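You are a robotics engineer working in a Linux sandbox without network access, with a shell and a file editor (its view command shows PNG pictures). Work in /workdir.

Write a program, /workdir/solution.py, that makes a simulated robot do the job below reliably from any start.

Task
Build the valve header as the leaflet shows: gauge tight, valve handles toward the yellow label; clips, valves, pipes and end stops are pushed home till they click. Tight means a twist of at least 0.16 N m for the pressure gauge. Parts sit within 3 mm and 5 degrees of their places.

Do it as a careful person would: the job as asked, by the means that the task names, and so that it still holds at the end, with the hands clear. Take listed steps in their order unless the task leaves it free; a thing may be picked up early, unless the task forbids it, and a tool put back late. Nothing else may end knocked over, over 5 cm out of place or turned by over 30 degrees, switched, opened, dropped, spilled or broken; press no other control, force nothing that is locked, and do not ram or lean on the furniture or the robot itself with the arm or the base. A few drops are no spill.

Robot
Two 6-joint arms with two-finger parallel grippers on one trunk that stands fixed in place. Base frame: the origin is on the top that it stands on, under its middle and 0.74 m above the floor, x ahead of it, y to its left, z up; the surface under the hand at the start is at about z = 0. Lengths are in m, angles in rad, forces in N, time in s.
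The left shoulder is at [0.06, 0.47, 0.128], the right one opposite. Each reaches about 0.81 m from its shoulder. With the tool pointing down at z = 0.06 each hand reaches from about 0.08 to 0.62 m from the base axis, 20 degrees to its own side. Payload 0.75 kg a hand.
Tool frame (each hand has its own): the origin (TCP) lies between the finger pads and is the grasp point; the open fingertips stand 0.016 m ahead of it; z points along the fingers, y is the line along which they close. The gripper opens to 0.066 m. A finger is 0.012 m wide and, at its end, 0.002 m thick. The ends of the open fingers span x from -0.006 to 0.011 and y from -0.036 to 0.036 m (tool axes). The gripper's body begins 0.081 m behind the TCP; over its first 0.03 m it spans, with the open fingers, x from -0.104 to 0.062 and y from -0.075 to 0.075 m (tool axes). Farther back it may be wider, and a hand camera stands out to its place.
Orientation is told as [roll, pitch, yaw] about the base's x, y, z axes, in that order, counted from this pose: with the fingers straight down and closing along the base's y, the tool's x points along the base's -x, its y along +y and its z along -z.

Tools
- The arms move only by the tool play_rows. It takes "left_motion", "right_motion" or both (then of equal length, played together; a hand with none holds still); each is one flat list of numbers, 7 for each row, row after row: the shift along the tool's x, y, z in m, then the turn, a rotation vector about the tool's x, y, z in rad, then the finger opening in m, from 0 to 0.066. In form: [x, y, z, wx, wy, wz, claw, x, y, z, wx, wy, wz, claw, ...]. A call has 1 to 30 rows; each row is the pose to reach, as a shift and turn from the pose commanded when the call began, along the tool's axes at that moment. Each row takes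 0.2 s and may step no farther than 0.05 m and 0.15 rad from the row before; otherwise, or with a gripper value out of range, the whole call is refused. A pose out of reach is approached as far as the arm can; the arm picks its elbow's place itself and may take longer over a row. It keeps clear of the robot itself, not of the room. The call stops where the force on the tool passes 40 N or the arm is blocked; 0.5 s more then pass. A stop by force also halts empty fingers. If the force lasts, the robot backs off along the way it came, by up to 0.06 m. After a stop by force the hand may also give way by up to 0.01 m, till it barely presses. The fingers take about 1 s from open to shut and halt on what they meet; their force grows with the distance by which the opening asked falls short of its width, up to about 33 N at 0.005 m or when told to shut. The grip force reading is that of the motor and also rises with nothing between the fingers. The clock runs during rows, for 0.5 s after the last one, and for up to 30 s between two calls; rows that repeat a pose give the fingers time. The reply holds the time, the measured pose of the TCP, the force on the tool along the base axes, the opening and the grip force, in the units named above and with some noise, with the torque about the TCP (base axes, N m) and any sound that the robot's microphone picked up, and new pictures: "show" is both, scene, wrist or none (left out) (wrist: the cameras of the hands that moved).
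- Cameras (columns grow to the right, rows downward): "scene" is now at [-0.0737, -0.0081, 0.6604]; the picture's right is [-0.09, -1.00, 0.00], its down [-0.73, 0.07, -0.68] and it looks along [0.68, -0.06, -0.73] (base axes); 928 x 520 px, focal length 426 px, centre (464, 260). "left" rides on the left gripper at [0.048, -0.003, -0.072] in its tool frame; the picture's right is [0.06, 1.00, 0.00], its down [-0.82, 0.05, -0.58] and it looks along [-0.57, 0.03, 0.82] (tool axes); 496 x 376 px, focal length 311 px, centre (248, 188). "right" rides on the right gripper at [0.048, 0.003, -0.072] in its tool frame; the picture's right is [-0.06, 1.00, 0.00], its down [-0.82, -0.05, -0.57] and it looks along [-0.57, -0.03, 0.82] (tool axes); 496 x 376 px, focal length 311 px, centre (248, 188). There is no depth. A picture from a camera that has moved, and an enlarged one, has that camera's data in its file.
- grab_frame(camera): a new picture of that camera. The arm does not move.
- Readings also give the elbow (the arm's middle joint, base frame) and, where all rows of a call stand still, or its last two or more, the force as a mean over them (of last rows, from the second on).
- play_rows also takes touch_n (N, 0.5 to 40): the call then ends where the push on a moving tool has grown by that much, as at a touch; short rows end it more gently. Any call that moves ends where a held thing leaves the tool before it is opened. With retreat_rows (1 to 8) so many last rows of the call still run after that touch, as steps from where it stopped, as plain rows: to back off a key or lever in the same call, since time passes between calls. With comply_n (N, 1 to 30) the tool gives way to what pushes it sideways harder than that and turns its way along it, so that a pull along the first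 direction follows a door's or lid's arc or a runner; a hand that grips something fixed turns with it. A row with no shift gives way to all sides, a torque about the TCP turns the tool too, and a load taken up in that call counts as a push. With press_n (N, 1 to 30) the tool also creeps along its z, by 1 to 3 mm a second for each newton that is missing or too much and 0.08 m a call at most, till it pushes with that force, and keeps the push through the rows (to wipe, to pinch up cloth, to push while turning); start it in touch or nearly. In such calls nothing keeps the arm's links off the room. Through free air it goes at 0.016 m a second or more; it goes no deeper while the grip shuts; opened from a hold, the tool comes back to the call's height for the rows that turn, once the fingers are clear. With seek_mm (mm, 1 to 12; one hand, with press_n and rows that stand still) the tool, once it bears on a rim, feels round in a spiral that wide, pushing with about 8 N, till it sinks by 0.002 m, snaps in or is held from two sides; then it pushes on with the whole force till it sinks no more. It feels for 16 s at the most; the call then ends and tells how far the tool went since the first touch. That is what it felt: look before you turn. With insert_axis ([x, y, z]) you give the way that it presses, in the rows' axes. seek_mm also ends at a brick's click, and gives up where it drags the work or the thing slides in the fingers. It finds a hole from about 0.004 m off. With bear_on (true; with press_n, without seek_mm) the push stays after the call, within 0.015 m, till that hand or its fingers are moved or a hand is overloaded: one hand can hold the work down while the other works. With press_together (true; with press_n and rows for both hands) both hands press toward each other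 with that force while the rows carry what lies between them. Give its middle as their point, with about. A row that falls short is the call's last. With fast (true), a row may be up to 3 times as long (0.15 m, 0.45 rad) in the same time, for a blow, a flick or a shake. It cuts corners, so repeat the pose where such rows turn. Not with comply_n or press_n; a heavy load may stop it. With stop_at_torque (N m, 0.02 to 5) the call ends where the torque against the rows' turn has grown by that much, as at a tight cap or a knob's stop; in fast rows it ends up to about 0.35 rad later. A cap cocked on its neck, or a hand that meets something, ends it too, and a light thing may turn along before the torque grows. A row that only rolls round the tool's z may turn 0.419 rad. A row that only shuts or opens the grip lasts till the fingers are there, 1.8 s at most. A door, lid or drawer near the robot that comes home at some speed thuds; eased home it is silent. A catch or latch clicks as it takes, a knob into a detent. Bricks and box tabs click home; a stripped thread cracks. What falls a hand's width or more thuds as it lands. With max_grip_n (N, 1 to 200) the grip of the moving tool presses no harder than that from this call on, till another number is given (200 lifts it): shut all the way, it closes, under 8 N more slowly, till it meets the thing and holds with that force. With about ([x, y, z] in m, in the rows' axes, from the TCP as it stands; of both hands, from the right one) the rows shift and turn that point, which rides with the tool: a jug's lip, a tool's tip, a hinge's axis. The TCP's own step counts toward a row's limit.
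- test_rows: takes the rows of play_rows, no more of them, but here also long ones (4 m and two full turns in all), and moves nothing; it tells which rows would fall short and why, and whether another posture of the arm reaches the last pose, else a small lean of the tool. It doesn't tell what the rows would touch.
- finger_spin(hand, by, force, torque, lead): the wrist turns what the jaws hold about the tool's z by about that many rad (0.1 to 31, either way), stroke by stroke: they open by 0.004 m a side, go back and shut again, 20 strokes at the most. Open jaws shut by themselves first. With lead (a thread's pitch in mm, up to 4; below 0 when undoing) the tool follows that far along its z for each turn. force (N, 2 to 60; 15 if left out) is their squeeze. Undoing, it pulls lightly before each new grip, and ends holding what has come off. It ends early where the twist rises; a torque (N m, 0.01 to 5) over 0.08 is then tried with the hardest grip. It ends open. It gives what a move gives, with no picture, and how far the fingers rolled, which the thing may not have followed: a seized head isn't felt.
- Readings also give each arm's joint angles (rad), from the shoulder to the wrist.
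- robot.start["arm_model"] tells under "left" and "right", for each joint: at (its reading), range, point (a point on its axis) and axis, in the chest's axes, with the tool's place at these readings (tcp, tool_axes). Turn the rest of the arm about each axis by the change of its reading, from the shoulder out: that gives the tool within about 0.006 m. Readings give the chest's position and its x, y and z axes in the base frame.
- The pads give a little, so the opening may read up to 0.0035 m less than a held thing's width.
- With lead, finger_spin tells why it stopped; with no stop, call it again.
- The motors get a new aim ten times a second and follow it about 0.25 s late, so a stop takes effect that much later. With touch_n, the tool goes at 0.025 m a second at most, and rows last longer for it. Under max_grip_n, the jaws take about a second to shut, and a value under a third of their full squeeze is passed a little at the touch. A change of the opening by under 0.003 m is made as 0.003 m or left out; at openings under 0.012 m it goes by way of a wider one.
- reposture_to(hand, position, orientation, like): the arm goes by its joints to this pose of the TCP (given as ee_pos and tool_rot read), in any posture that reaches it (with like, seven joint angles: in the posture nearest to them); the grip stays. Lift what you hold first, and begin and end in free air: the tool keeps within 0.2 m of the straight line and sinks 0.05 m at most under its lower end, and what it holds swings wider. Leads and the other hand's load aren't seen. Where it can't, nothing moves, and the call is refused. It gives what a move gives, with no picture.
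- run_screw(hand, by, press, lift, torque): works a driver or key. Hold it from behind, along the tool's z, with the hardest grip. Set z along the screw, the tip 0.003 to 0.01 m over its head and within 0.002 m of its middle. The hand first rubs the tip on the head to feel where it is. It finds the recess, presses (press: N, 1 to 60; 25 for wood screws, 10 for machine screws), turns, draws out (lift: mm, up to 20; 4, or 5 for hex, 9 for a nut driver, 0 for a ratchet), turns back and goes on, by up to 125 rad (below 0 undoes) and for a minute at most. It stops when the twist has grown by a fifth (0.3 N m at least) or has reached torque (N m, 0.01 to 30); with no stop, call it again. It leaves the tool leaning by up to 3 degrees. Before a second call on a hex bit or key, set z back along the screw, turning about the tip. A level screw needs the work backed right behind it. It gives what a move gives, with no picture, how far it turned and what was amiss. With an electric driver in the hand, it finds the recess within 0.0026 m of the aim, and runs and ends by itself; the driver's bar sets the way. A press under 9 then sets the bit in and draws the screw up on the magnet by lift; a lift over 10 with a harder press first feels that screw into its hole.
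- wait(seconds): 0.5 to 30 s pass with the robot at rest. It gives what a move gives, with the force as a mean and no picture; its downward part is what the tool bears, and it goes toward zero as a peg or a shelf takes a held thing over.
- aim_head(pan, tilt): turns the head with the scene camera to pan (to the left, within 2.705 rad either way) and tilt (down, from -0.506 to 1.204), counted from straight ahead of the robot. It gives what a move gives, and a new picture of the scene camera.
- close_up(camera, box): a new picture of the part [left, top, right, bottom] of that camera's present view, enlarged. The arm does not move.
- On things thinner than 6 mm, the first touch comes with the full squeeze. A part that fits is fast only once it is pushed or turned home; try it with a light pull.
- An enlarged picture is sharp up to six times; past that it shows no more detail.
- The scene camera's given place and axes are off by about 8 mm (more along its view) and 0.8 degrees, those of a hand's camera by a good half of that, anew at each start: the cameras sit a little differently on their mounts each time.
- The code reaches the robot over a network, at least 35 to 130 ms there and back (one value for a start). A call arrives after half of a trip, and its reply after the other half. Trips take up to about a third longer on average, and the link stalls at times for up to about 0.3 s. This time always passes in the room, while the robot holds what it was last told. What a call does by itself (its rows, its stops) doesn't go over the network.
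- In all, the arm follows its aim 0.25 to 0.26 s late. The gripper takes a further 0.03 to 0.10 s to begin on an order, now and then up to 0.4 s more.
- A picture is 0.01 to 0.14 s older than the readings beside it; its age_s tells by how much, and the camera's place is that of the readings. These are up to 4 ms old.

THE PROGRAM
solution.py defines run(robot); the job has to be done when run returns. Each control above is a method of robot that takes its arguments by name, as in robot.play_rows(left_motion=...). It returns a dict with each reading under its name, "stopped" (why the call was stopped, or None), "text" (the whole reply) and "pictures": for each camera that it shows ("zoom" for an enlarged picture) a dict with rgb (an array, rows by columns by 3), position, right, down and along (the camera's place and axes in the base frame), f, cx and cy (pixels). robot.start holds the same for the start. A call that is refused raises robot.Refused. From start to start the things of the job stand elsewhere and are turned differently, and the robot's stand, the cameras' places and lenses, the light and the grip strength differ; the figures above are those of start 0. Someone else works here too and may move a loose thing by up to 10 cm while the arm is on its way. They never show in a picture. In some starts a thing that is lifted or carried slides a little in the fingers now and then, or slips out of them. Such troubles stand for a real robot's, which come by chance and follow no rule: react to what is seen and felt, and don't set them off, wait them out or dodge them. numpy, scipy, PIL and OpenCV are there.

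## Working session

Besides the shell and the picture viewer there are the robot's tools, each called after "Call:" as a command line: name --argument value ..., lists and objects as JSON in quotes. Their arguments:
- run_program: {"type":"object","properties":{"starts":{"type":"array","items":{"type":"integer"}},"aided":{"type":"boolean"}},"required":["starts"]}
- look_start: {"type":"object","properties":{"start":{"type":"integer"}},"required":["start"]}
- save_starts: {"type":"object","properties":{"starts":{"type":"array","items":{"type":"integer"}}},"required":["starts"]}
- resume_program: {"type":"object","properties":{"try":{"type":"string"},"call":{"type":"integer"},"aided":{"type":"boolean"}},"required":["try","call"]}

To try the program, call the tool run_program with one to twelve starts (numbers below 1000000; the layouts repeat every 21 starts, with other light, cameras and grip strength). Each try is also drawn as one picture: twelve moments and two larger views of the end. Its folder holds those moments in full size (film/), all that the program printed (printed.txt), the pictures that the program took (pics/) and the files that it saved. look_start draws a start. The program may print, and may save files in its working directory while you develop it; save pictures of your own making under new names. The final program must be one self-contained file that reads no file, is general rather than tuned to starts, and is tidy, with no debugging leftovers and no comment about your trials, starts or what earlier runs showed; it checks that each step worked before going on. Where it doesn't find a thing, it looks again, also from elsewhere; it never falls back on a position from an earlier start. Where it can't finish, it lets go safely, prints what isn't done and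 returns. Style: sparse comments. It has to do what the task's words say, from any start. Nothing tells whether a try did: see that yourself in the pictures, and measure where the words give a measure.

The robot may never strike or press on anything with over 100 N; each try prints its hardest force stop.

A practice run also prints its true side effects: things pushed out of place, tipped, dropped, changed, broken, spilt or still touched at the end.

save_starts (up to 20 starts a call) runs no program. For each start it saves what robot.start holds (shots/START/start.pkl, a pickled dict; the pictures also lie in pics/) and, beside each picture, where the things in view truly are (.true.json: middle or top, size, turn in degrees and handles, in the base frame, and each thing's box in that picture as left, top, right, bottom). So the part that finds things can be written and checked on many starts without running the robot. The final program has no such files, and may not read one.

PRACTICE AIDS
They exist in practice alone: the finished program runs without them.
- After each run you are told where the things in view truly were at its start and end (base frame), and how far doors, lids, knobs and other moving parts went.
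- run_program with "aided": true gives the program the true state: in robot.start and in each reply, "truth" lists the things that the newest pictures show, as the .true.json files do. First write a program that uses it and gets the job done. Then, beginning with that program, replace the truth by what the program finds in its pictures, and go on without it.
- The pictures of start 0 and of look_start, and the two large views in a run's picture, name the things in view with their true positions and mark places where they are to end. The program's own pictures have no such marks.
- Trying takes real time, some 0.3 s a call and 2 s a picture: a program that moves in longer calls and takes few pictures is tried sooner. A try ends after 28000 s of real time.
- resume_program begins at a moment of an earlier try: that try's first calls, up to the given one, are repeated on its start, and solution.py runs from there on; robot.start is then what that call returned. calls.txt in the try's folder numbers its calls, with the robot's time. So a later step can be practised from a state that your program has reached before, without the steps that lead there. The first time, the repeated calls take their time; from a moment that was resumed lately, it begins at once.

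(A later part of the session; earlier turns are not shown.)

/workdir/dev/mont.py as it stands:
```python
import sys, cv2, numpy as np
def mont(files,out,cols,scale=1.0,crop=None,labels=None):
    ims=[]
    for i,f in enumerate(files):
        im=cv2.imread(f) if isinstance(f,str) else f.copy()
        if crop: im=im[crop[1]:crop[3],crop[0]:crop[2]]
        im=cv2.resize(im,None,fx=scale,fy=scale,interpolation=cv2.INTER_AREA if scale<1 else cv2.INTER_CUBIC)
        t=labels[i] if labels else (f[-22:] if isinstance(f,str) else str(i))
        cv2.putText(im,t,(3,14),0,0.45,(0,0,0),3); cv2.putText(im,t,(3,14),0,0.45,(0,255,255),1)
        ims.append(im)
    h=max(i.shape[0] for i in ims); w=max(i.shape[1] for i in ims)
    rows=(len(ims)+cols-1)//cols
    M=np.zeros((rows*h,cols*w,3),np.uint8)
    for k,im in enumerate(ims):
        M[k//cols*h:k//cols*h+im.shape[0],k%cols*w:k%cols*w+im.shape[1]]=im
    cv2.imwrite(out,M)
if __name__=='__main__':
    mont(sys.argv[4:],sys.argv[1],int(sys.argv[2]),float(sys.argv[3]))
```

```bash
cd /workdir; python3 - <<'E'
import json, collections, pickle
by=collections.defaultdict(list)
for s in range(21):
    seen={}
    for ss in (s,s+21):
      if ss>39: continue
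      for c in ['scene','left','right']:
        for t in json.load(open(f'/workdir/shots/{ss}/pics/000_{c}.true.json'))['things']:
            seen.setdefault((t['name'],round(t['centre'][1]*20) if 'clip' in t['name'] else 0),t)
    for t in seen.values(): by[t['name']].append((s,t))
for n,l in by.items():
    if 'pipe' in n: continue
    print(n); print('  '+' | '.join(f"{s}:{t['centre'][0]*1000:.0f},{t['centre'][1]*1000:.0f},{t['centre'][2]*1000:.0f} y{t['yaw']:.0f} t{t['tilt']}" for s,t in l))
for s in (0,21,1,22):
    d=pickle.load(open(f'shots/{s}/start.pkl','rb')); print(s,d['left_ee_pos'],d['right_ee_pos'],d['head pan, tilt'],d['pictures']['scene']['position'],d['pictures']['scene']['f'],d['pictures']['left']['f'],d['pictures']['right']['f'])
    print([ (t['name'],t['centre']) for t in json.load(open(f'/workdir/shots/{s}/pics/000_scene.true.json'))['things'] if 'mount' in t['name'] or 'gauge' in t['name']])
E
```

```text
brass header
  0:575,41,39 y90 t0 | 1:598,-46,37 y-62 t1 | 2:575,41,39 y90 t0 | 3:602,-31,39 y-97 t0 | 4:575,41,39 y90 t0 | 5:575,41,39 y90 t0 | 6:612,-21,39 y-71 t0 | 7:575,41,39 y90 t0 | 8:575,41,39 y90 t0 | 9:575,41,39 y90 t0 | 10:629,-14,39 y-99 t0 | 11:575,41,39 y90 t0 | 12:615,-1,39 y-97 t0 | 13:623,-7,39 y86 t0 | 14:575,41,39 y90 t0 | 15:575,-9,39 y90 t0 | 16:575,41,39 y90 t0 | 17:610,7,39 y-84 t0 | 18:596,12,39 y73 t0 | 19:578,78,39 y115 t0 | 20:566,94,39 y-85 t0
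saddle clip
  0:558,-192,24 y-107 t0 | 0:611,258,24 y-19 t0 | 1:577,-353,24 y-30 t0 | 1:592,163,24 y-121 t0 | 2:496,-232,24 y131 t0 | 2:640,295,16 y89 t19 | 3:505,-343,24 y177 t0 | 3:552,254,24 y165 t0 | 4:639,-181,16 y-70 t18 | 4:563,321,24 y-178 t0 | 5:502,-154,24 y-70 t0 | 5:595,316,24 y104 t0 | 6:480,-338,24 y-6 t0 | 6:369,250,24 y-40 t0 | 7:631,23,24 y-148 t0 | 7:542,342,24 y-68 t0 | 8:594,-251,24 y176 t0 | 8:567,255,24 y-136 t0 | 9:629,-25,24 y75 t0 | 9:520,179,24 y-150 t0 | 10:452,-242,24 y-57 t0 | 10:599,246,24 y175 t0 | 11:628,-52,24 y-66 t0 | 11:621,339,24 y-77 t0 | 12:621,-244,24 y-169 t0 | 12:600,190,24 y90 t0 | 13:509,-241,24 y-21 t0 | 13:558,342,24 y118 t0 | 14:538,-205,24 y-61 t0 | 14:636,33,16 y-89 t19 | 15:445,-221,24 y-97 t0 | 15:595,194,24 y96 t0 | 16:561,-244,24 y123 t0 | 16:573,271,24 y-101 t0 | 17:606,-320,24 y-69 t0 | 17:628,236,24 y1 t0 | 18:609,-209,24 y58 t0 | 18:629,241,24 y136 t0 | 19:629,-175,24 y-150 t0 | 19:530,346,24 y85 t0 | 20:558,-142,24 y-71 t0 | 20:607,312,24 y-72 t0
pressure gauge
  0:600,360,49 y90 t0 | 1:608,233,25 y-43 t91 | 2:354,359,25 y148 t91 | 3:580,166,25 y-101 t91 | 4:519,201,25 y-136 t91 | 5:628,165,25 y-95 t90 | 6:579,245,25 y-124 t91 | 7:600,360,49 y90 t0 | 8:629,338,25 y-42 t91 | 9:570,300,25 y107 t91 | 10:585,190,25 y-117 t91 | 11:538,333,25 y28 t91 | 12:635,252,25 y-42 t90 | 13:353,351,25 y5 t91 | 14:562,341,25 y-59 t91 | 15:579,294,25 y-105 t91 | 16:599,326,25 y47 t91 | 17:533,240,25 y-169 t91 | 18:600,310,49 y90 t0 | 19:609,339,25 y-17 t91 | 20:537,349,25 y-168 t91
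red push-fit valve
  0:599,-235,24 y164 t90 | 1:545,-236,24 y-165 t90 | 2:527,-185,45 y90 t0 | 3:462,-308,24 y-64 t90 | 4:632,-5,24 y-43 t90 | 5:528,-98,24 y-52 t90 | 6:640,-354,24 y6 t90 | 7:522,-81,24 y134 t90 | 8:465,-234,24 y-92 t90 | 9:621,-248,24 y-136 t90 | 10:387,-255,24 y-75 t90 | 11:602,-174,24 y118 t90 | 12:515,-311,25 y82 t90 | 13:594,-251,24 y122 t90 | 14:517,-154,24 y-103 t90 | 15:525,-181,24 y-17 t90 | 16:512,-70,24 y152 t90 | 17:450,-344,24 y69 t90 | 18:543,-291,24 y-110 t90 | 19:566,-236,24 y39 t90 | 20:590,-241,24 y162 t90
white push-fit valve
  0:632,-54,24 y69 t90 | 1:508,-343,24 y70 t90 | 2:472,-169,24 y178 t90 | 3:594,-325,24 y47 t90 | 4:499,-244,24 y-42 t90 | 5:522,-226,24 y-173 t90 | 6:436,-314,24 y103 t90 | 7:462,-255,24 y-157 t90 | 8:625,-164,24 y-180 t90 | 9:466,-235,24 y-63 t90 | 10:561,-248,24 y127 t90 | 11:480,-161,24 y126 t90 | 12:515,-242,24 y-119 t90 | 13:505,-85,24 y160 t90 | 14:449,-242,24 y135 t90 | 15:626,-148,24 y-28 t90 | 16:428,-222,24 y-83 t90 | 17:635,-260,24 y42 t90 | 18:456,-279,24 y65 t90 | 19:568,-131,24 y-136 t90 | 20:430,-237,24 y163 t90
blue push-fit valve
  0:293,-196,10 y173 t90 | 1:312,-276,21 y-145 t111 | 2:386,-212,24 y-52 t90 | 3:306,-130,19 y148 t71 | 4:328,110,23 y-179 t90 | 5:332,-124,23 y-179 t90 | 6:309,-241,20 y142 t71 | 7:329,-136,24 y-170 t90 | 8:332,-26,24 y78 t88 | 9:364,-211,24 y75 t90 | 10:331,-124,24 y80 t88 | 11:328,-76,24 y-155 t90 | 12:344,-251,24 y-155 t90 | 13:340,-172,24 y-92 t90 | 14:395,-174,24 y-168 t90 | 15:332,-239,24 y59 t88 | 16:309,-20,20 y149 t69 | 17:330,-219,24 y86 t88 | 18:311,-254,21 y-139 t108 | 19:388,-225,24 y-106 t90 | 20:310,-113,20 y139 t71
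red end stop
  0:478,-335,11 y102 t0 | 1:458,-373,25 y-87 t0 | 2:672,-35,11 y-67 t0 | 3:395,-444,11 y89 t0 | 4:642,-252,25 y-25 t0 | 5:390,-350,11 y122 t180 | 6:561,-380,25 y157 t0 | 7:368,-379,12 y167 t90 | 8:521,-336,11 y-3 t0 | 9:677,-85,11 y165 t0 | 10:445,-313,11 y-26 t0 | 11:611,-265,25 y134 t0 | 12:671,-313,11 y-117 t0 | 13:347,-352,11 y-77 t0 | 14:552,-281,25 y-88 t0 | 15:327,-366,11 y-77 t0 | 16:642,-130,25 y-180 t0 | 17:683,-218,11 y80 t0 | 18:664,-291,11 y-161 t0 | 19:403,-319,11 y165 t0 | 20:394,-327,11 y56 t0
white end stop
  0:522,369,25 y15 t0 | 1:485,283,25 y134 t0 | 2:479,416,11 y-64 t0 | 3:528,355,11 y-92 t0 | 4:410,282,25 y90 t0 | 5:491,331,25 y103 t0 | 6:530,337,11 y172 t0 | 7:470,389,25 y-104 t0 | 8:391,392,25 y-123 t0 | 9:497,422,11 y-18 t0 | 10:530,378,25 y-107 t0 | 11:512,412,11 y-117 t0 | 12:526,237,25 y19 t0 | 13:418,421,11 y-54 t0 | 14:474,377,25 y122 t0 | 15:488,283,25 y-12 t0 | 16:468,450,11 y112 t0 | 17:417,254,25 y-84 t0 | 18:470,341,25 y-102 t0 | 19:508,393,25 y-62 t0 | 20:423,454,11 y65 t0
blue end stop
  0:482,-270,25 y-21 t0 | 1:435,-433,11 y125 t0 | 2:391,-297,25 y128 t0 | 3:665,-264,12 y93 t90 | 4:497,-322,12 y179 t90 | 5:641,-268,25 y21 t0 | 6:357,-426,11 y57 t0 | 7:344,-357,11 y-168 t0 | 8:609,-312,11 y-119 t0 | 9:487,-314,11 y-172 t0 | 10:253,-349,12 y-41 t90 | 11:301,-275,11 y138 t0 | 12:539,-374,25 y-83 t0 | 13:442,-267,25 y30 t0 | 14:489,-336,11 y-59 t0 | 15:685,-278,11 y71 t0 | 16:338,-275,25 y-53 t0 | 17:607,-390,25 y72 t0 | 18:534,-370,11 y-20 t0 | 19:310,-307,12 y137 t90 | 20:529,-354,11 y103 t180
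leaflet
  0:168,-22,133 y92 t0 | 1:199,-9,133 y92 t0 | 2:186,146,133 y88 t0 | 3:176,-58,133 y87 t0 | 4:167,143,133 y93 t0 | 5:203,120,133 y90 t0 | 6:166,-66,133 y91 t0 | 7:190,29,133 y89 t0 | 8:172,31,133 y90 t0 | 9:175,9,133 y89 t0 | 10:173,50,133 y93 t0 | 11:172,40,133 y90 t0 | 12:187,-23,133 y87 t0 | 13:160,-7,133 y91 t0 | 14:179,19,133 y84 t0 | 15:193,15,133 y91 t0 | 16:168,-48,133 y88 t0 | 17:181,-56,133 y92 t0 | 18:178,72,133 y94 t0 | 19:181,102,133 y95 t0 | 20:167,99,133 y87 t0
header mount
  0:425,50,42 y90 t0 | 1:425,-50,42 y90 t0 | 2:425,50,42 y90 t0 | 3:425,-50,42 y90 t0 | 4:425,50,42 y90 t0 | 5:425,50,42 y90 t0 | 6:425,-50,42 y90 t0 | 7:425,50,42 y90 t0 | 8:425,50,42 y90 t0 | 9:425,50,42 y90 t0 | 10:425,50,42 y90 t0 | 11:425,50,42 y90 t0 | 12:425,-50,42 y90 t0 | 13:425,50,42 y90 t0 | 14:425,50,42 y90 t0 | 15:425,0,42 y90 t0 | 16:425,50,42 y90 t0 | 17:425,-50,42 y90 t0 | 18:425,0,42 y90 t0 | 19:425,50,42 y90 t0 | 20:425,50,42 y90 t0
valve header board
  0:485,50,16 y90 t0 | 1:485,-50,16 y90 t0 | 2:485,50,16 y90 t0 | 3:485,-50,16 y90 t0 | 4:485,50,16 y90 t0 | 5:485,50,16 y90 t0 | 6:485,-50,16 y90 t0 | 7:485,50,16 y90 t0 | 8:485,50,16 y90 t0 | 9:485,50,16 y90 t0 | 11:485,50,16 y90 t0 | 12:485,-50,16 y90 t0 | 13:485,50,16 y90 t0 | 14:485,50,16 y90 t0 | 15:485,0,16 y90 t0 | 16:485,50,16 y90 t0 | 17:485,-50,16 y90 t0 | 18:485,0,16 y90 t0 | 19:485,50,16 y90 t0 | 20:485,50,16 y90 t0
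scrap tray
  5:300,495,13 y90 t0 | 6:300,395,13 y90 t0 | 9:300,495,13 y90 t0 | 10:300,495,13 y90 t0 | 17:300,395,13 y90 t0
0 [0.3614, 0.2099, 0.2273] [0.3348, -0.1072, 0.2276] [-0.093, 0.822] [-0.0737 -0.0081  0.6604] 425.5 311.2 311.2
[('pressure gauge', [0.6, 0.36, 0.049]), ('header mount', [0.425, 0.05, 0.042])]
21 [0.3002, 0.7425, 0.2185] [0.3403, -0.0886, 0.227] [0.279, 0.918] [-0.0822  0.0223  0.6524] 332.5 311.2 311.2
[('pressure gauge', [0.6, 0.36, 0.049]), ('header mount', [0.425, 0.05, 0.042])]
1 [0.3573, 0.6784, 0.2176] [0.3565, -0.2168, 0.2281] [0.075, 1.004] [-0.0852  0.0056  0.6457] 372.7 311.2 311.2
[('pressure gauge', [0.608, 0.233, 0.025]), ('header mount', [0.425, -0.05, 0.042])]
22 [0.3473, 0.058, 0.2257] [0.2945, -0.1966, 0.3019] [-0.072, 0.677] [-0.0663 -0.0067  0.6735] 318.2 311.2 311.2
[('pressure gauge', [0.608, 0.233, 0.025]), ('header mount', [0.425, -0.05, 0.042])]
```

```bash
cd /workdir; cat > dev/base0.py <<'E'
import numpy as np, cv2, pickle
from scipy.spatial.transform import Rotation as Rot
R0=np.diag([-1.,1,-1])
def rot_of(rpy): return Rot.from_euler('xyz',rpy).as_matrix()@R0
def rpy_of(R): return Rot.from_matrix(R@R0).as_euler('xyz')
def Rz(a): return Rot.from_rotvec([0,0,a]).as_matrix()
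def Ry(a): return Rot.from_rotvec([0,a,0]).as_matrix()
def Rx(a): return Rot.from_rotvec([a,0,0]).as_matrix()
class B:
    def __init__(s,robot):
        s.r=robot; s.last=robot.start; s.claw={'left':.066,'right':.066}
    def pose(s,h): return np.array(s.last[h+'_ee_pos']),rot_of(s.last[h+'_tool_rot'])
    def go(s,h,p,R=None,claw=None,step=.04,**kw):
        p0,Ra=s.pose(h)
        if R is None: R=Ra
        if claw is not None: s.claw[h]=claw
        d=Ra.T@(np.array(p)-p0); w=Rot.from_matrix(Ra.T@R).as_rotvec()
        n=int(max(1,np.ceil(np.linalg.norm(d)/step),np.ceil(np.linalg.norm(w)/.14)))
        rows=[]
        for i in range(1,n+1): rows+=list(d*i/n)+list(w*i/n)+[s.claw[h]]
        s.last=s.r.play_rows(**{h+'_motion':[float(x) for x in rows]},**kw)
        return s.last
E
cat dev/base0.py > solution.py; cat >> solution.py <<'E'
def run(robot):
    b=B(robot)
    print([m for m in dir(robot) if not m.startswith('_')])
    b.go('right',[.35,-.55,.3],R0)
    b.go('left',[.50,.2,.3],Rz(-1.5)@R0)
    r=b.go('left',[.48,0.0,.27],Rz(-np.pi+.05)@Ry(-.35)@R0,show='both')
    print(r['text']); print(r.keys())
    for box in ([0,0,496,376],[60,20,250,200],[240,20,440,200],[60,130,250,300],[240,130,440,300]):
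        r=robot.close_up(camera='left',box=box); print(r['text'],{k:(v if k!='rgb' else v.shape) for k,v in r['pictures']['zoom'].items()})
    b.go('left',[.45,.5,.3],Rz(-1.5)@R0)
    r=robot.aim_head(pan=0,tilt=.85)
    for box in ([300,150,630,340],[300,170,465,260],[400,170,565,260],[500,170,665,260],[380,230,545,320],[500,230,665,320],[260,230,425,320]):
        r=robot.close_up(camera='scene',box=box); print(r['text'],{k:(v if k!='rgb' else v.shape) for k,v in r['pictures']['zoom'].items()})
E
```

```text
(no output)
```

Call:
run_program --starts '[0]' --aided true

```text
start 0: the program ran to its end; ended at 12 s after 17 calls; force stops 0; side effects: none; picture: runs/004_start0/film.png
truly, at the start (base frame, m): brass header middle [0.575, 0.041, 0.039], turned 90.0 degrees; saddle clip middle [0.558, -0.192, 0.024], turned -107.0 degrees; saddle clip middle [0.611, 0.258, 0.024], turned -19.0 degrees; pressure gauge middle [0.6, 0.36, 0.049], turned 90.0 degrees; red push-fit valve middle [0.599, -0.235, 0.024], turned 164.0 degrees; white push-fit valve middle [0.632, -0.054, 0.024], turned 69.0 degrees; blue push-fit valve middle [0.293, -0.196, 0.01], turned 173.0 degrees; red pipe length middle [0.52, 0.285, 0.057], turned 90.0 degrees; white pipe length middle [0.445, 0.285, 0.057], turned 90.0 degrees; blue pipe length middle [0.37, 0.285, 0.057], turned 90.0 degrees; red end stop middle [0.478, -0.335, 0.011], turned 102.0 degrees; white end stop middle [0.522, 0.369, 0.025], turned 15.0 degrees; blue end stop middle [0.482, -0.27, 0.025], turned -21.0 degrees; leaflet middle [0.168, -0.022, 0.133], turned 92.0 degrees; header mount middle [0.425, 0.05, 0.042], turned 90.0 degrees; valve header board middle [0.485, 0.05, 0.016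], turned 90.0 degrees
truly, at the end (base frame, m): brass header middle [0.575, 0.041, 0.039], turned 90.0 degrees; saddle clip middle [0.558, -0.192, 0.024], turned -107.0 degrees; saddle clip middle [0.611, 0.258, 0.024], turned -19.0 degrees; pressure gauge middle [0.6, 0.36, 0.049], turned 90.0 degrees; red push-fit valve middle [0.599, -0.235, 0.024], turned 164.0 degrees; white push-fit valve middle [0.632, -0.054, 0.024], turned 69.0 degrees; blue push-fit valve middle [0.293, -0.196, 0.01], turned 173.0 degrees; red pipe length middle [0.52, 0.285, 0.057], turned 90.0 degrees; white pipe length middle [0.445, 0.285, 0.057], turned 90.0 degrees; blue pipe length middle [0.37, 0.285, 0.057], turned 90.0 degrees; red end stop middle [0.478, -0.335, 0.011], turned 102.0 degrees; white end stop middle [0.522, 0.369, 0.025], turned 15.0 degrees; blue end stop middle [0.482, -0.27, 0.025], turned -21.0 degrees; scrap tray middle [0.3, 0.495, 0.013], turned 90.0 degrees
8, 0.2406, 0.3475]), 'right': array([ 0.9075,  0.4199, -0.0101]), 'down': array([ 0.35  , -0.7427,  0.5709]), 'along': array([ 0.2322, -0.5216, -0.821 ]), 'f': 688.4, 'cx': 44.5, 'cy': 128.3, 'age_s': 0.045, 'rgb': (376, 496, 3)}
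2.74 times; it has an f, cx and cy of its own {'position': array([-0.0749,  0.    ,  0.6579]), 'right': array([-2.e-04, -1.e+00,  0.e+00]), 'down': array([-7.520e-01,  1.000e-04, -6.592e-01]), 'along': array([ 6.592e-01, -1.000e-04, -7.520e-01]), 'f': 1164.4, 'cx': 461.3, 'cy': 301.1, 'age_s': 0.043, 'rgb': (520, 928, 3)}
5.62 times; it has an f, cx and cy of its own {'position': array([-0.0749,  0.    ,  0.6579]), 'right': array([-1.e-04, -1.e+00,  0.e+00]), 'down': array([-7.520e-01,  1.000e-04, -6.592e-01]), 'along': array([ 6.592e-01, -1.000e-04, -7.520e-01]), 'f': 2392.9, 'cx': 922.4, 'cy': 513.1, 'age_s': 0.027, 'rgb': (520, 928, 3)}
5.62 times; it has an f, cx and cy of its own {'position': array([-0.0749,  0.    ,  0.6579]), 'right': array([-1.e-04, -1.e+00,  0.e+00]), 'down': array([-7.520e-01,  1.000e-04, -6.592e-01]), 'along': array([ 6.592e-01, -1.000e-04, -7.520e-01]), 'f': 2392.9, 'cx': 360.0, 'cy': 513.1, 'age_s': 0.03, 'rgb': (520, 928, 3)}
5.62 times; it has an f, cx and cy of its own {'position': array([-0.0749,  0.    ,  0.6579]), 'right': array([-1.e-04, -1.e+00,  0.e+00]), 'down': array([-7.520e-01,  1.000e-04, -6.592e-01]), 'along': array([ 6.592e-01, -1.000e-04, -7.520e-01]), 'f': 2392.9, 'cx': -202.5, 'cy': 513.1, 'age_s': 0.027, 'rgb': (520, 928, 3)}
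5.62 times; it has an f, cx and cy of its own {'position': array([-0.0749,  0.    ,  0.6579]), 'right': array([-1.e-04, -1.e+00,  0.e+00]), 'down': array([-7.520e-01,  1.000e-04, -6.592e-01]), 'along': array([ 6.592e-01, -1.000e-04, -7.520e-01]), 'f': 2392.9, 'cx': 472.4, 'cy': 175.6, 'age_s': 0.044, 'rgb': (520, 928, 3)}
5.62 times; it has an f, cx and cy of its own {'position': array([-0.0749,  0.    ,  0.6579]), 'right': array([-1.e-04, -1.e+00,  0.e+00]), 'down': array([-7.520e-01,  1.000e-04, -6.592e-01]), 'along': array([ 6.592e-01, -1.000e-04, -7.520e-01]), 'f': 2392.9, 'cx': -202.5, 'cy': 175.6, 'age_s': 0.028, 'rgb': (520, 928, 3)}
5.62 times; it has an f, cx and cy of its own {'position': array([-0.0749,  0.    ,  0.6579]), 'right': array([-1.e-04, -1.e+00,  0.e+00]), 'down': array([-7.520e-01,  1.000e-04, -6.592e-01]), 'along': array([ 6.592e-01, -1.000e-04, -7.520e-01]), 'f': 2392.9, 'cx': 1147.3, 'cy': 175.6, 'age_s': 0.025, 'rgb': (520, 928, 3)}
```

```bash
cd /workdir; ls -R runs/004_start0; cat runs/004_start0/calls.txt; head -c 3000 runs/004_start0/printed.txt
```

```text
runs/004_start0:
calls.txt
film
film.png
pics
printed.txt
solution.py

runs/004_start0/film:
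00_0s.png
01_0s.png
02_6s.png
03_6s.png
04_6s.png
05_6s.png
06_6s.png
07_11s.png
08_11s.png
09_11s.png
10_12s.png
11_12s.png

runs/004_start0/pics:
000_left.json
000_left.png
000_right.json
000_right.png
000_scene.json
000_scene.png
004_left.json
004_left.png
004_scene.json
004_scene.png
005_zoom.json
005_zoom.png
006_zoom.json
006_zoom.png
007_zoom.json
007_zoom.png
008_zoom.json
008_zoom.png
009_zoom.json
009_zoom.png
011_scene.json
011_scene.png
012_zoom.json
012_zoom.png
013_zoom.json
013_zoom.png
014_zoom.json
014_zoom.png
015_zoom.json
015_zoom.png
016_zoom.json
016_zoom.png
017_zoom.json
017_zoom.png
018_zoom.json
018_zoom.png
1 3.0 s play_rows
2 5.6 s play_rows
3 6.5 s play_rows
4 6.7 s close_up
5 6.8 s close_up
6 7.0 s close_up
7 7.1 s close_up
8 7.2 s close_up
9 9.6 s play_rows
10 10.8 s aim_head
11 11.0 s close_up
12 11.1 s close_up
13 11.3 s close_up
14 11.4 s close_up
15 11.6 s close_up
16 11.7 s close_up
17 11.8 s close_up
['Refused', 'start']
clock: 6.5
left_ee_pos: [0.4703, 0.1983, 0.2779]
left_tool_rot: [-0.01, 0.007, -1.197]
left_force: [1.2, -0.6, -1.4]
left_torque: [0.08, 0.0, 0.16]
left_width: 0.0661
left_finger_force: 0.0
left_joint angles: [0.583, 0.756, 0.0, 0.206, 0.005, 2.194, -0.611]
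left_elbow: [0.2679, 0.333, 0.3061]
left hand out of reach, approached as far as the arm can: row 1 (row 1: joint 5 at its end (1 is at the shoulder); short by 0.012 m and 0.105 rad)
right_ee_pos: [0.3484, -0.5504, 0.2947]
right_tool_rot: [0.021, 0.002, 0.002]
right_force: [-4.7, 2.5, -4.1]
right_torque: [-0.04, -0.09, -0.08]
right_width: 0.0661
right_finger_force: 0.1
right_joint angles: [-0.284, -0.173, 0.0, 1.539, 0.021, 1.784, -0.283]
right_elbow: [0.067, -0.4719, 0.4343]
left joints allow a turn about the tool's z of: [2.443, -3.665]
chest position: [-0.0001, 0.0002, 0.1281]
chest axes: [[1.0, 0.0, 0.0], [0.0, 1.0, 0.0], [0.0, 0.0, 1.0]]
head pan, tilt: [-0.093, 0.822]
dict_keys(['stopped', 'text', 'clock', 'left_ee_pos', 'left_tool_rot', 'left_force', 'left_torque', 'left_width', 'left_finger_force', 'left_joint angles', 'left_elbow', 'left hand out of reach, approached as far as the arm can', 'right_ee_pos', 'right_tool_rot', 'right_force', 'right_torque', 'right_width', 'right_finger_force', 'right_joint angles', 'right_elbow', "left joints allow a turn about the tool's z of", 'chest position', 'chest axes', 'head pan, tilt', 'truth', 'pictures'])
1.00 times; it has an f, cx and cy of its own {'position': array([0.4526, 0.2408, 0.3488]), 'right': array([ 0.9074,  0.4203, -0.0073]), 'down': array([ 0.3479, -0.7411,  0.5743]), 'along': array([ 0.236 , -0.5236, -0.8186]), 'f': 311.2, 'cx': 248.0, 'cy': 188.0, 'age_s': 0.031, 'rgb': (376, 496, 3)}
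2.09 times; it has an f, cx and cy of its own {'position': array([0.4527, 0.2408, 0.3489]), 'right': array([ 0.9075,  0.4202, -0.0064]), 'down': array([ 0.3469, -0.7406,  0.5755]), 'along': array([ 0.2371, -0.5245, -0.8177]), 'f': 650.1, 'cx': 442.3, 'cy': 350.9, 'age_s': 0.024, 'rgb': (376, 496, 3)}
2.09 times; it has an f, cx and cy of its own {'position': array([0.4527, 0.2408, 0.349 ]), 'right': array([ 0.9075,  0.4202, -0.0062]), 'down': array([ 0.3467, -0.7405,  0.5758]), 'along': array([ 0.2373, -0.5246, -0.8176]), 'f': 650.1, 'cx': 55.8, 'cy': 350.9, 'age_s': 0.031, 'rgb': (376, 496, 3)}
2.21 times; it has an f, cx and cy of its own {'position': array([0.4529, 0.2407, 0.348 ]), 'right': array([ 0.9076,  0.4198, -0.0084]), 'down': array([ 0.3485, -0.742 ,  0.5727]), 'along': array([ 0.2341, -0.5227, -0.8197]), 'f': 688.4, 'cx': 453.7, 'cy': 128.3, 'age_s': 0.038, 'rgb': (376, 496, 3)}
2.21 times; it has an f, cx and cy of its own {'position': array([0.4528, 0.2406, 0.3475]), 'right': array([ 0.9075,  0.4199, -0.0101]), 'down': array([ 0.35  , -0.7427,  0.5709]), 'along': array([ 0.2322, -0.5216, -0.821 ]), 'f': 688.4, 'cx': 44.5, 'cy': 128.3, 'age_s': 0.045, 'rgb': (376, 496, 3)}
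2.74 times; it has an f, cx and cy of i
```

```bash
cd /workdir; python3 dev/mont.py view/a.png 2 1 runs/004_start0/pics/01[3-8]_zoom.png
```

```text
(no output)
```

View /workdir/view/a.png

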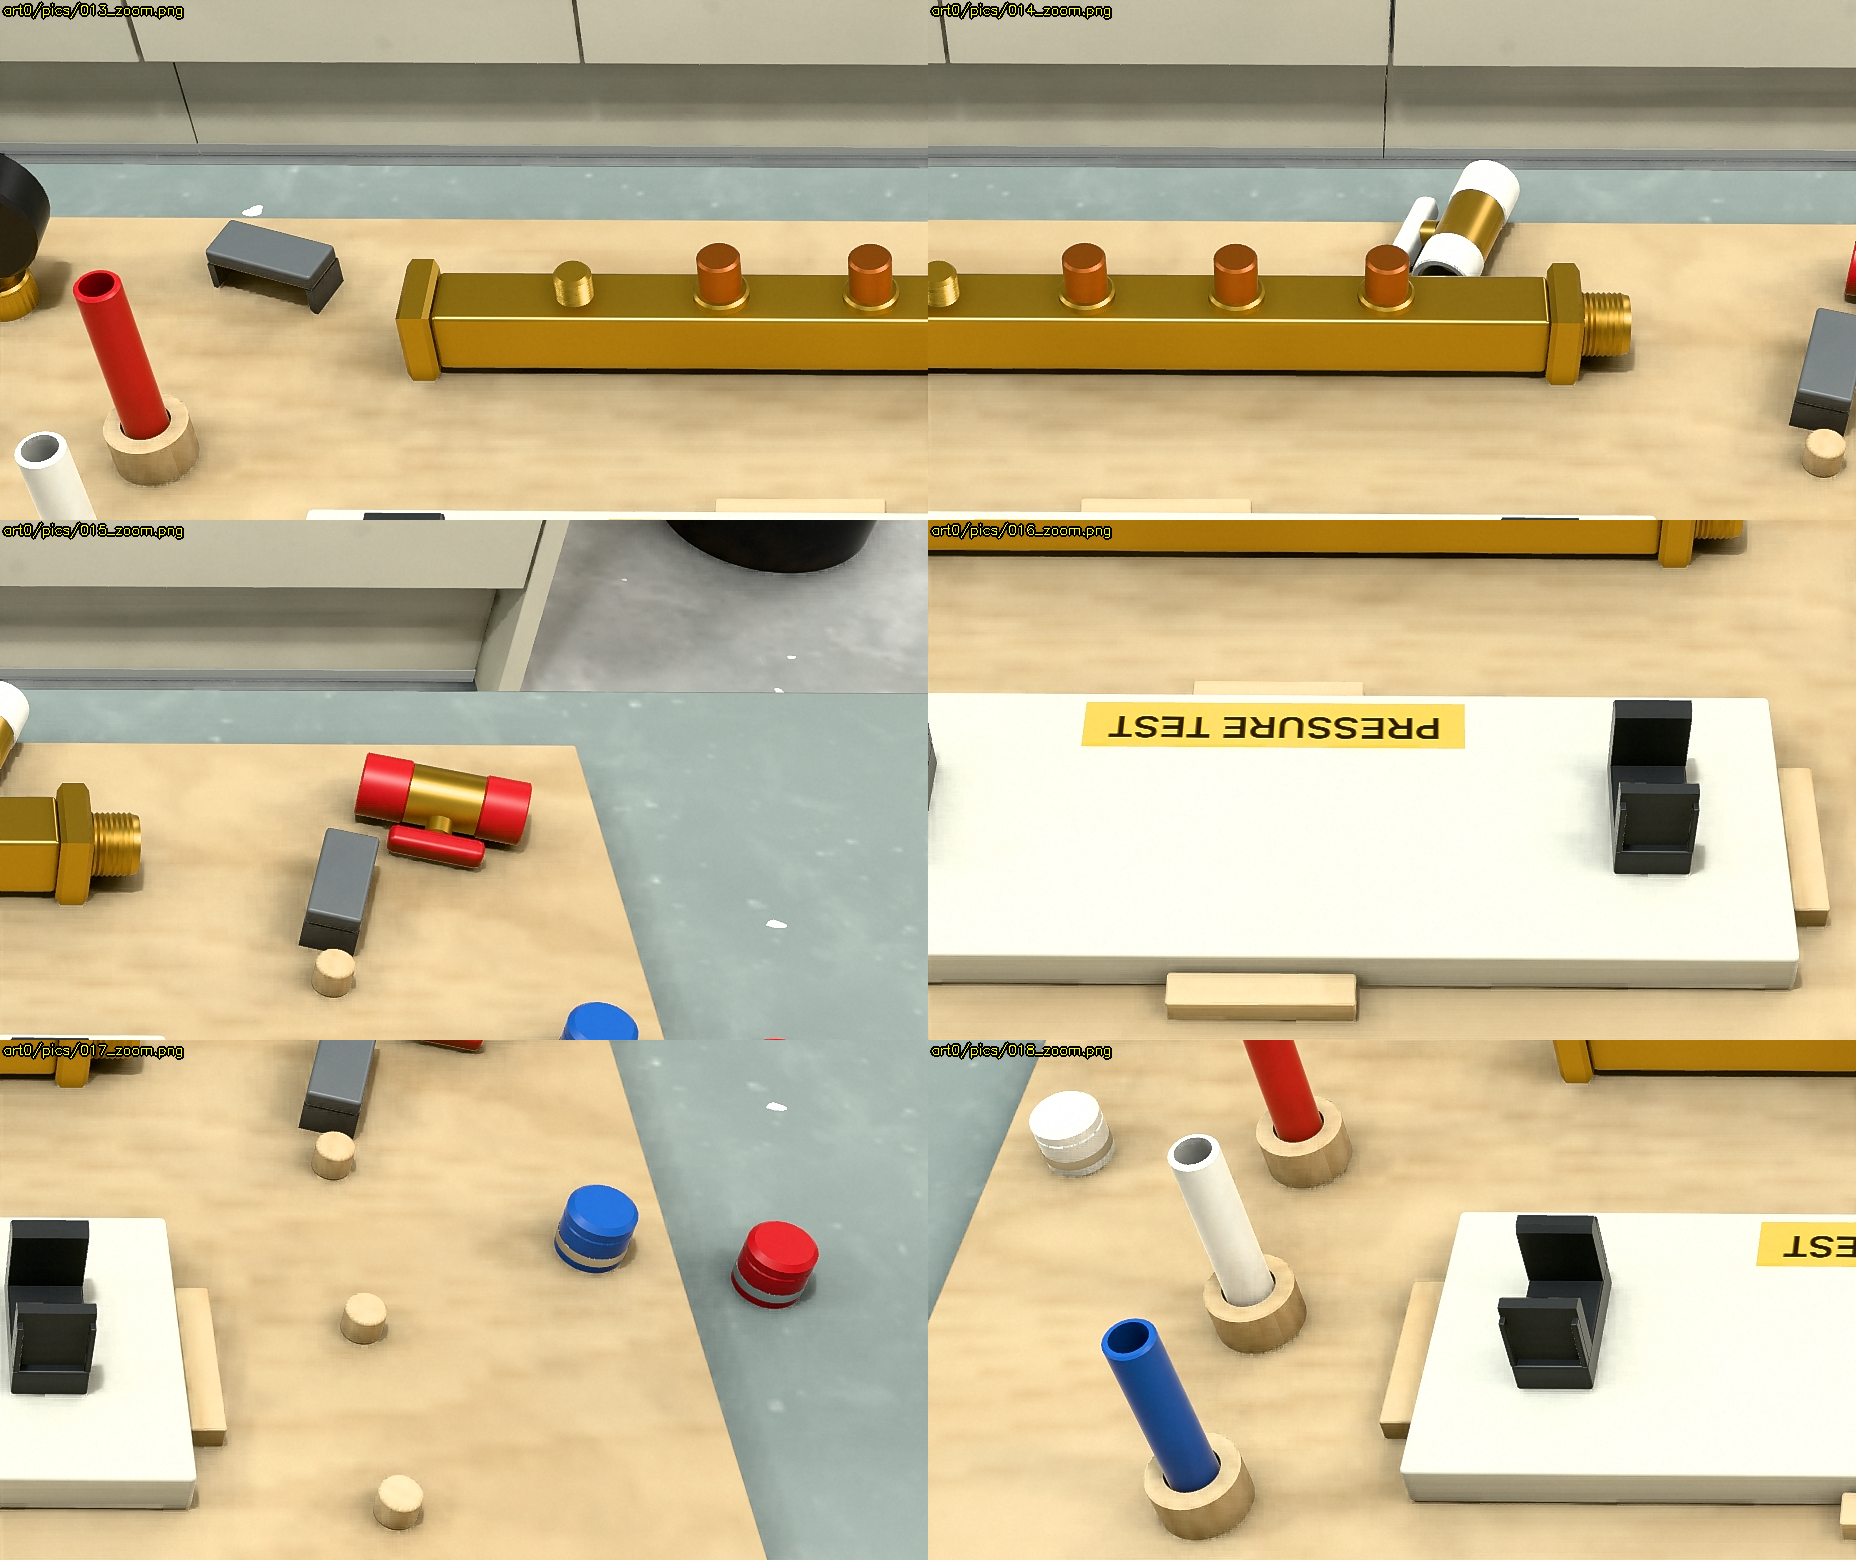

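View /workdir/runs/004_start0/film.png

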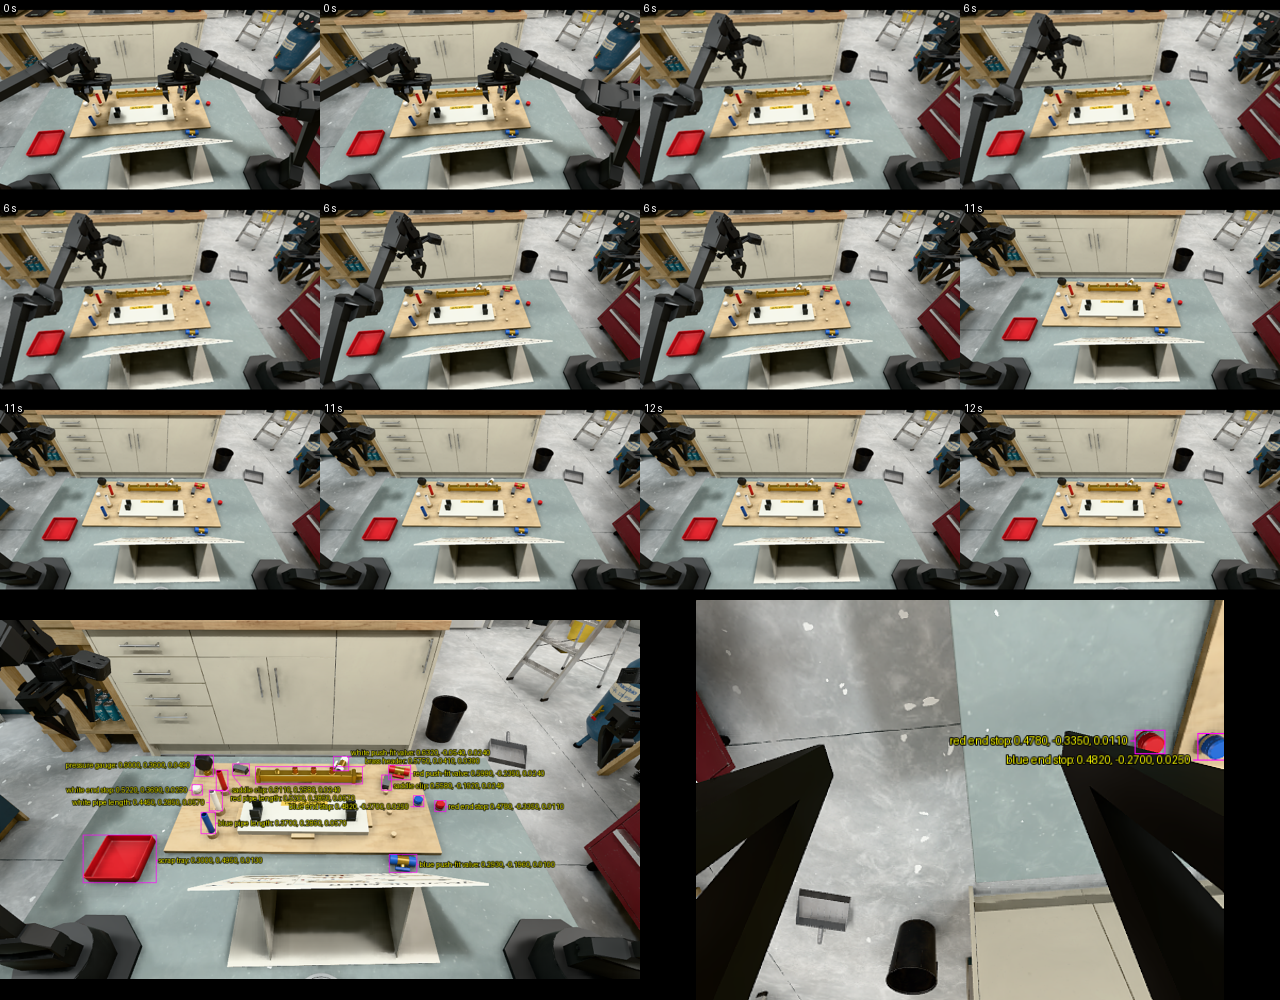

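```bash
cd /workdir; cat >> dev/base0.py <<'E'
SH={'left':np.array([.06,.47,.128]),'right':np.array([.06,-.47,.128])}
SG={'left':-1.,'right':1.}
LO=np.array([-3.054,-1.815,.035,-3.054,-1.832,-3.054]); HI=np.array([3.054,1.221,3.106,3.054,2.199,3.054])
TOOL=np.array([[0,0,1.],[0,1,0],[-1,0,0]])
def fk(h,q):
    s=SG[h]
    A=Rz(s*q[0])@Ry(q[1]); el=SH[h]+A@[.06,0,.3]
    Bm=A@Ry(q[2]-np.pi/2); wr=el+Bm@[.3,0,0]
    C=Bm@Rx(s*q[3])@Ry(q[4])@Rx(s*q[5])
    return wr+C@[.1997,0,0],C@TOOL,el,wr
def ik(h,p,R):
    s=SG[h]; C=R@TOOL.T; w=np.array(p)-C[:,0]*.1997-SH[h]
    a=np.arctan2(w[1],w[0]); r=np.hypot(w[0],w[1]); d=np.hypot(r,w[2]); L=np.hypot(.06,.3)
    c=(L*L+d*d-.09)/(2*L*d)
    if abs(c)>1: return []
    up=np.arctan2(w[2],r)+np.arccos(c); q1=np.pi/2-up-np.arctan2(.06,.3)
    fe=np.arctan2(w[2]-L*np.sin(up),r-L*np.cos(up)); q2=np.pi/2-q1-fe
    M=(Rz(a)@Ry(-fe)).T@C
    out=[]
    for sg in (1,-1):
        q4=sg*np.arccos(np.clip(M[0,0],-1,1)); q3=np.arctan2(sg*M[1,0],-sg*M[2,0]); q5=np.arctan2(sg*M[0,1],sg*M[0,2])
        out.append(np.array([s*a,q1,q2,s*q3,q4,s*q5]))
    return out
def margin(q): return min((q-LO).min(),(HI-q).min())
def joints(rd,h): return np.delete(np.array(rd[h+'_joint angles']),2)
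E
cat > dev/t.py <<'E'
import sys; sys.path.insert(0,'dev')
from base0 import *
np.set_printoptions(precision=4,suppress=True)
for s in (0,1,22):
    d=pickle.load(open(f'shots/{s}/start.pkl','rb'))
    for h in SH:
        q=joints(d,h); p,R,el,wr=fk(h,q); print(h,q,p-d[h+'_ee_pos'],rpy_of(R)-d[h+'_tool_rot'],el-d[h+'_elbow'],ik(h,d[h+'_ee_pos'],rot_of(d[h+'_tool_rot']))[0])
        print(np.array(d['arm_model'][h]['axis'])[[0,1,4,6]].round(2).tolist())
for p in ([.42,.1,.2],[.42,.05,.15],[.42,.15,.22],[.45,.12,.17]):
  for yaw in (-2.4,-2.8,-3.1):
    for t in (0,.2,.4):
        R=Rz(yaw)@Ry(-t)@R0
        print(p,yaw,t,[ (q.round(2),round(margin(q),2)) for q in ik('left',p,R)][:1])
E
python3 dev/t.py
```

```text
left [0.712 0.148 1.386 0.    1.632 0.707] [ 0.0003 -0.0003 -0.    ] [-0.0001  0.0016 -0.0009] [ 0.0004 -0.0008 -0.0001] [ 0.7125  0.1459  1.3888 -0.0011  1.6303  0.7083]
[[0.0, 0.0, -1.0], [0.65, 0.76, 0.0], [-0.76, 0.65, -0.04], [0.02, -0.02, 1.0]]
right [0.923 0.36  1.08  0.    1.721 0.915] [ 0.      0.0003 -0.0005] [-0.0014  0.0008  0.0009] [ 0.0007  0.0011 -0.0006] [0.9225 0.3578 1.0817 0.0002 1.7199 0.9154]
[[0.0, 0.0, 1.0], [-0.8, 0.6, 0.0], [0.6, 0.79, 0.13], [-0.01, -0.01, -1.0]]
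left [-0.609  0.03   1.571 -0.002  1.569 -0.606] [ 0.0003 -0.0003 -0.0002] [-0.0005  0.0015 -0.0022] [0.0007 0.0006 0.0001] [-0.6105  0.0286  1.5719 -0.0016  1.5679 -0.6053]
[[0.0, 0.0, -1.0], [-0.57, 0.82, 0.0], [-0.82, -0.57, 0.03], [0.02, 0.01, 1.0]]
right [0.707 0.119 1.422 0.    1.623 0.703] [ 0.0005  0.0005 -0.0001] [-0.0005  0.0011  0.0009] [ 0.0003  0.0008 -0.0002] [ 0.707   0.1158  1.426  -0.0003  1.6211  0.7038]
[[0.0, 0.0, 1.0], [-0.65, 0.76, 0.0], [0.76, 0.65, 0.03], [-0.02, -0.01, -1.0]]
left [0.962 0.602 0.684 0.002 1.88  0.953] [-0.0003 -0.0003  0.0002] [-0.0002  0.0017 -0.0004] [0.0005 0.0001 0.0002] [0.9617 0.5998 0.6887 0.0004 1.8767 0.9527]
[[0.0, 0.0, -1.0], [0.82, 0.57, 0.0], [-0.55, 0.79, -0.28], [0.02, -0.02, 1.0]]
right [0.86  0.049 1.264 0.002 1.848 0.857] [ 0.0006  0.0003 -0.0004] [-0.0014  0.0022  0.0004] [ 0.0005  0.0006 -0.0002] [0.8612 0.0453 1.2674 0.0013 1.8459 0.8584]
[[0.0, 0.0, 1.0], [-0.76, 0.65, 0.0], [0.63, 0.73, 0.26], [-0.01, -0.01, -1.0]]
[0.42, 0.1, 0.2] -2.4 0 [(array([ 0.8 ,  0.62,  0.75, -0.  ,  1.78, -1.6 ]), np.float64(0.42))]
[0.42, 0.1, 0.2] -2.4 0.2 [(array([ 0.72,  0.63,  0.74,  0.2 ,  1.79, -1.63]), np.float64(0.41))]
[0.42, 0.1, 0.2] -2.4 0.4 [(array([ 0.65,  0.65,  0.74,  0.4 ,  1.8 , -1.67]), np.float64(0.39))]
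[0.42, 0.1, 0.2] -2.8 0 [(array([ 0.8 ,  0.62,  0.75, -0.  ,  1.78, -2.  ]), np.float64(0.42))]
[0.42, 0.1, 0.2] -2.8 0.2 [(array([ 0.73,  0.74,  0.53,  0.19,  1.96, -2.01]), np.float64(0.24))]
[0.42, 0.1, 0.2] -2.8 0.4 []
[0.42, 0.1, 0.2] -3.1 0 [(array([ 0.8 ,  0.62,  0.75, -0.  ,  1.78, -2.3 ]), np.float64(0.42))]
[0.42, 0.1, 0.2] -3.1 0.2 [(array([ 0.74,  0.9 ,  0.23,  0.17,  2.15, -2.27]), np.float64(0.05))]
[0.42, 0.1, 0.2] -3.1 0.4 []
[0.42, 0.05, 0.15] -2.4 0 [(array([ 0.86,  0.81,  0.56, -0.  ,  1.77, -1.54]), np.float64(0.41))]
[0.42, 0.05, 0.15] -2.4 0.2 [(array([ 0.79,  0.81,  0.59,  0.2 ,  1.75, -1.57]), np.float64(0.41))]
[0.42, 0.05, 0.15] -2.4 0.4 [(array([ 0.72,  0.81,  0.61,  0.4 ,  1.75, -1.61]), np.float64(0.41))]
[0.42, 0.05, 0.15] -2.8 0 [(array([ 0.86,  0.81,  0.56, -0.  ,  1.77, -1.94]), np.float64(0.41))]
[0.42, 0.05, 0.15] -2.8 0.2 []
[0.42, 0.05, 0.15] -2.8 0.4 []
[0.42, 0.05, 0.15] -3.1 0 [(array([ 0.86,  0.81,  0.56, -0.  ,  1.77, -2.24]), np.float64(0.41))]
[0.42, 0.05, 0.15] -3.1 0.2 []
[0.42, 0.05, 0.15] -3.1 0.4 []
[0.42, 0.15, 0.22] -2.4 0 [(array([ 0.73,  0.45,  0.95, -0.  ,  1.73, -1.67]), np.float64(0.47))]
[0.42, 0.15, 0.22] -2.4 0.2 [(array([ 0.65,  0.48,  0.93,  0.2 ,  1.77, -1.72]), np.float64(0.43))]
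[0.42, 0.15, 0.22] -2.4 0.4 [(array([ 0.57,  0.51,  0.92,  0.4 ,  1.81, -1.75]), np.float64(0.39))]
[0.42, 0.15, 0.22] -2.8 0 [(array([ 0.73,  0.45,  0.95, -0.  ,  1.73, -2.07]), np.float64(0.47))]
[0.42, 0.15, 0.22] -2.8 0.2 [(array([ 0.66,  0.55,  0.8 ,  0.18,  1.89, -2.1 ]), np.float64(0.31))]
[0.42, 0.15, 0.22] -2.8 0.4 [(array([ 0.6 ,  0.67,  0.63,  0.36,  2.05, -2.07]), np.float64(0.14))]
[0.42, 0.15, 0.22] -3.1 0 [(array([ 0.73,  0.45,  0.95, -0.  ,  1.73, -2.37]), np.float64(0.47))]
[0.42, 0.15, 0.22] -3.1 0.2 [(array([ 0.67,  0.61,  0.71,  0.14,  1.97, -2.38]), np.float64(0.22))]
[0.42, 0.15, 0.22] -3.1 0.4 []
[0.45, 0.12, 0.17] -2.4 0 [(array([ 0.73,  0.63,  0.82, -0.  ,  1.69, -1.67]), np.float64(0.51))]
[0.45, 0.12, 0.17] -2.4 0.2 [(array([ 0.66,  0.66,  0.78,  0.2 ,  1.73, -1.71]), np.float64(0.47))]
[0.45, 0.12, 0.17] -2.4 0.4 [(array([ 0.59,  0.7 ,  0.75,  0.4 ,  1.77, -1.75]), np.float64(0.43))]
[0.45, 0.12, 0.17] -2.8 0 [(array([ 0.73,  0.63,  0.82, -0.  ,  1.69, -2.07]), np.float64(0.51))]
[0.45, 0.12, 0.17] -2.8 0.2 [(array([ 0.67,  0.76,  0.6 ,  0.18,  1.88, -2.09]), np.float64(0.32))]
[0.45, 0.12, 0.17] -2.8 0.4 []
[0.45, 0.12, 0.17] -3.1 0 [(array([ 0.73,  0.63,  0.82, -0.  ,  1.69, -2.37]), np.float64(0.51))]
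[0.45, 0.12, 0.17] -3.1 0.2 [(array([ 0.68,  0.86,  0.42,  0.15,  2.01, -2.37]), np.float64(0.19))]
[0.45, 0.12, 0.17] -3.1 0.4 []
```

```bash
cd /workdir; cat dev/base0.py > solution.py; cat >> solution.py <<'E'
def run(robot):
    b=B(robot)
    b.go('right',[.35,-.55,.3],R0)
    b.go('left',[.42,.2,.24],Rz(-1.4)@R0)
    r=b.go('left',[.40,0.14,.21],Rz(-2.55)@Ry(-.42)@R0,show='both')
    print(r['text']); robot.wait(seconds=1)
    for box in ([0,0,250,190],[246,0,496,190],[0,130,250,320],[246,130,496,320],[120,60,370,250]):
        r=robot.close_up(camera='left',box=box)
E
```

```text
(no output)
```

Call:
run_program --starts '[0]'

```text
start 0: the program ran to its end; ended at 11 s after 9 calls; force stops 0; side effects: none; picture: runs/005_start0/film.png
truly, at the start (base frame, m): brass header middle [0.575, 0.041, 0.039], turned 90.0 degrees; saddle clip middle [0.558, -0.192, 0.024], turned -107.0 degrees; saddle clip middle [0.611, 0.258, 0.024], turned -19.0 degrees; pressure gauge middle [0.6, 0.36, 0.049], turned 90.0 degrees; red push-fit valve middle [0.599, -0.235, 0.024], turned 164.0 degrees; white push-fit valve middle [0.632, -0.054, 0.024], turned 69.0 degrees; blue push-fit valve middle [0.293, -0.196, 0.01], turned 173.0 degrees; red pipe length middle [0.52, 0.285, 0.057], turned 90.0 degrees; white pipe length middle [0.445, 0.285, 0.057], turned 90.0 degrees; blue pipe length middle [0.37, 0.285, 0.057], turned 90.0 degrees; red end stop middle [0.478, -0.335, 0.011], turned 102.0 degrees; white end stop middle [0.522, 0.369, 0.025], turned 15.0 degrees; blue end stop middle [0.482, -0.27, 0.025], turned -21.0 degrees; leaflet middle [0.168, -0.022, 0.133], turned 92.0 degrees; header mount middle [0.425, 0.05, 0.042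], turned 90.0 degrees; valve header board middle [0.485, 0.05, 0.016], turned 90.0 degrees
truly, at the end (base frame, m): brass header middle [0.575, 0.041, 0.039], turned 90.0 degrees; saddle clip middle [0.558, -0.192, 0.024], turned -107.0 degrees; saddle clip middle [0.611, 0.258, 0.024], turned -19.0 degrees; pressure gauge middle [0.6, 0.36, 0.049], turned 90.0 degrees; red push-fit valve middle [0.599, -0.235, 0.024], turned 164.0 degrees; white push-fit valve middle [0.632, -0.054, 0.024], turned 69.0 degrees; blue push-fit valve middle [0.293, -0.196, 0.01], turned 173.0 degrees; red pipe length middle [0.52, 0.285, 0.057], turned 90.0 degrees; white pipe length middle [0.445, 0.285, 0.057], turned 90.0 degrees; blue pipe length middle [0.37, 0.285, 0.057], turned 90.0 degrees; red end stop middle [0.478, -0.335, 0.011], turned 102.0 degrees; white end stop middle [0.522, 0.369, 0.025], turned 15.0 degrees; blue end stop middle [0.482, -0.27, 0.025], turned -21.0 degrees; header mount middle [0.425, 0.05, 0.042], turned 90.0 degrees; valve header board middle [0.485, 0.05, 0.016], turned 90.0 degrees; leaflet middle [0.168, -0.022, 0.133], turned 92.0 degrees
clock: 8.2
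left_ee_pos: [0.4022, 0.1403, 0.209]
left_tool_rot: [-0.003, -0.415, -2.548]
left_force: [-13.4, 8.1, -5.8]
left_torque: [0.06, -0.09, 0.16]
left_width: 0.0661
left_finger_force: 0.0
left_joint angles: [0.609, 0.518, 0.0, 0.942, 0.398, 1.82, -1.869]
left_elbow: [0.225, 0.3549, 0.359]
right_ee_pos: [0.3485, -0.5506, 0.295]
right_tool_rot: [0.019, 0.003, 0.0]
right_force: [-4.2, 3.0, -4.0]
right_torque: [-0.07, -0.07, -0.09]
right_width: 0.0661
right_finger_force: 0.1
right_joint angles: [-0.283, -0.171, 0.0, 1.538, 0.017, 1.784, -0.281]
right_elbow: [0.0671, -0.4719, 0.4339]
left joints allow a turn about the tool's z of: [1.047, -4.887]
chest position: [-0.0001, 0.0002, 0.1281]
chest axes: [[1.0, 0.0, 0.0], [0.0, 1.0, 0.0], [0.0, 0.0, 1.0]]
head pan, tilt: [-0.093, 0.822]
```

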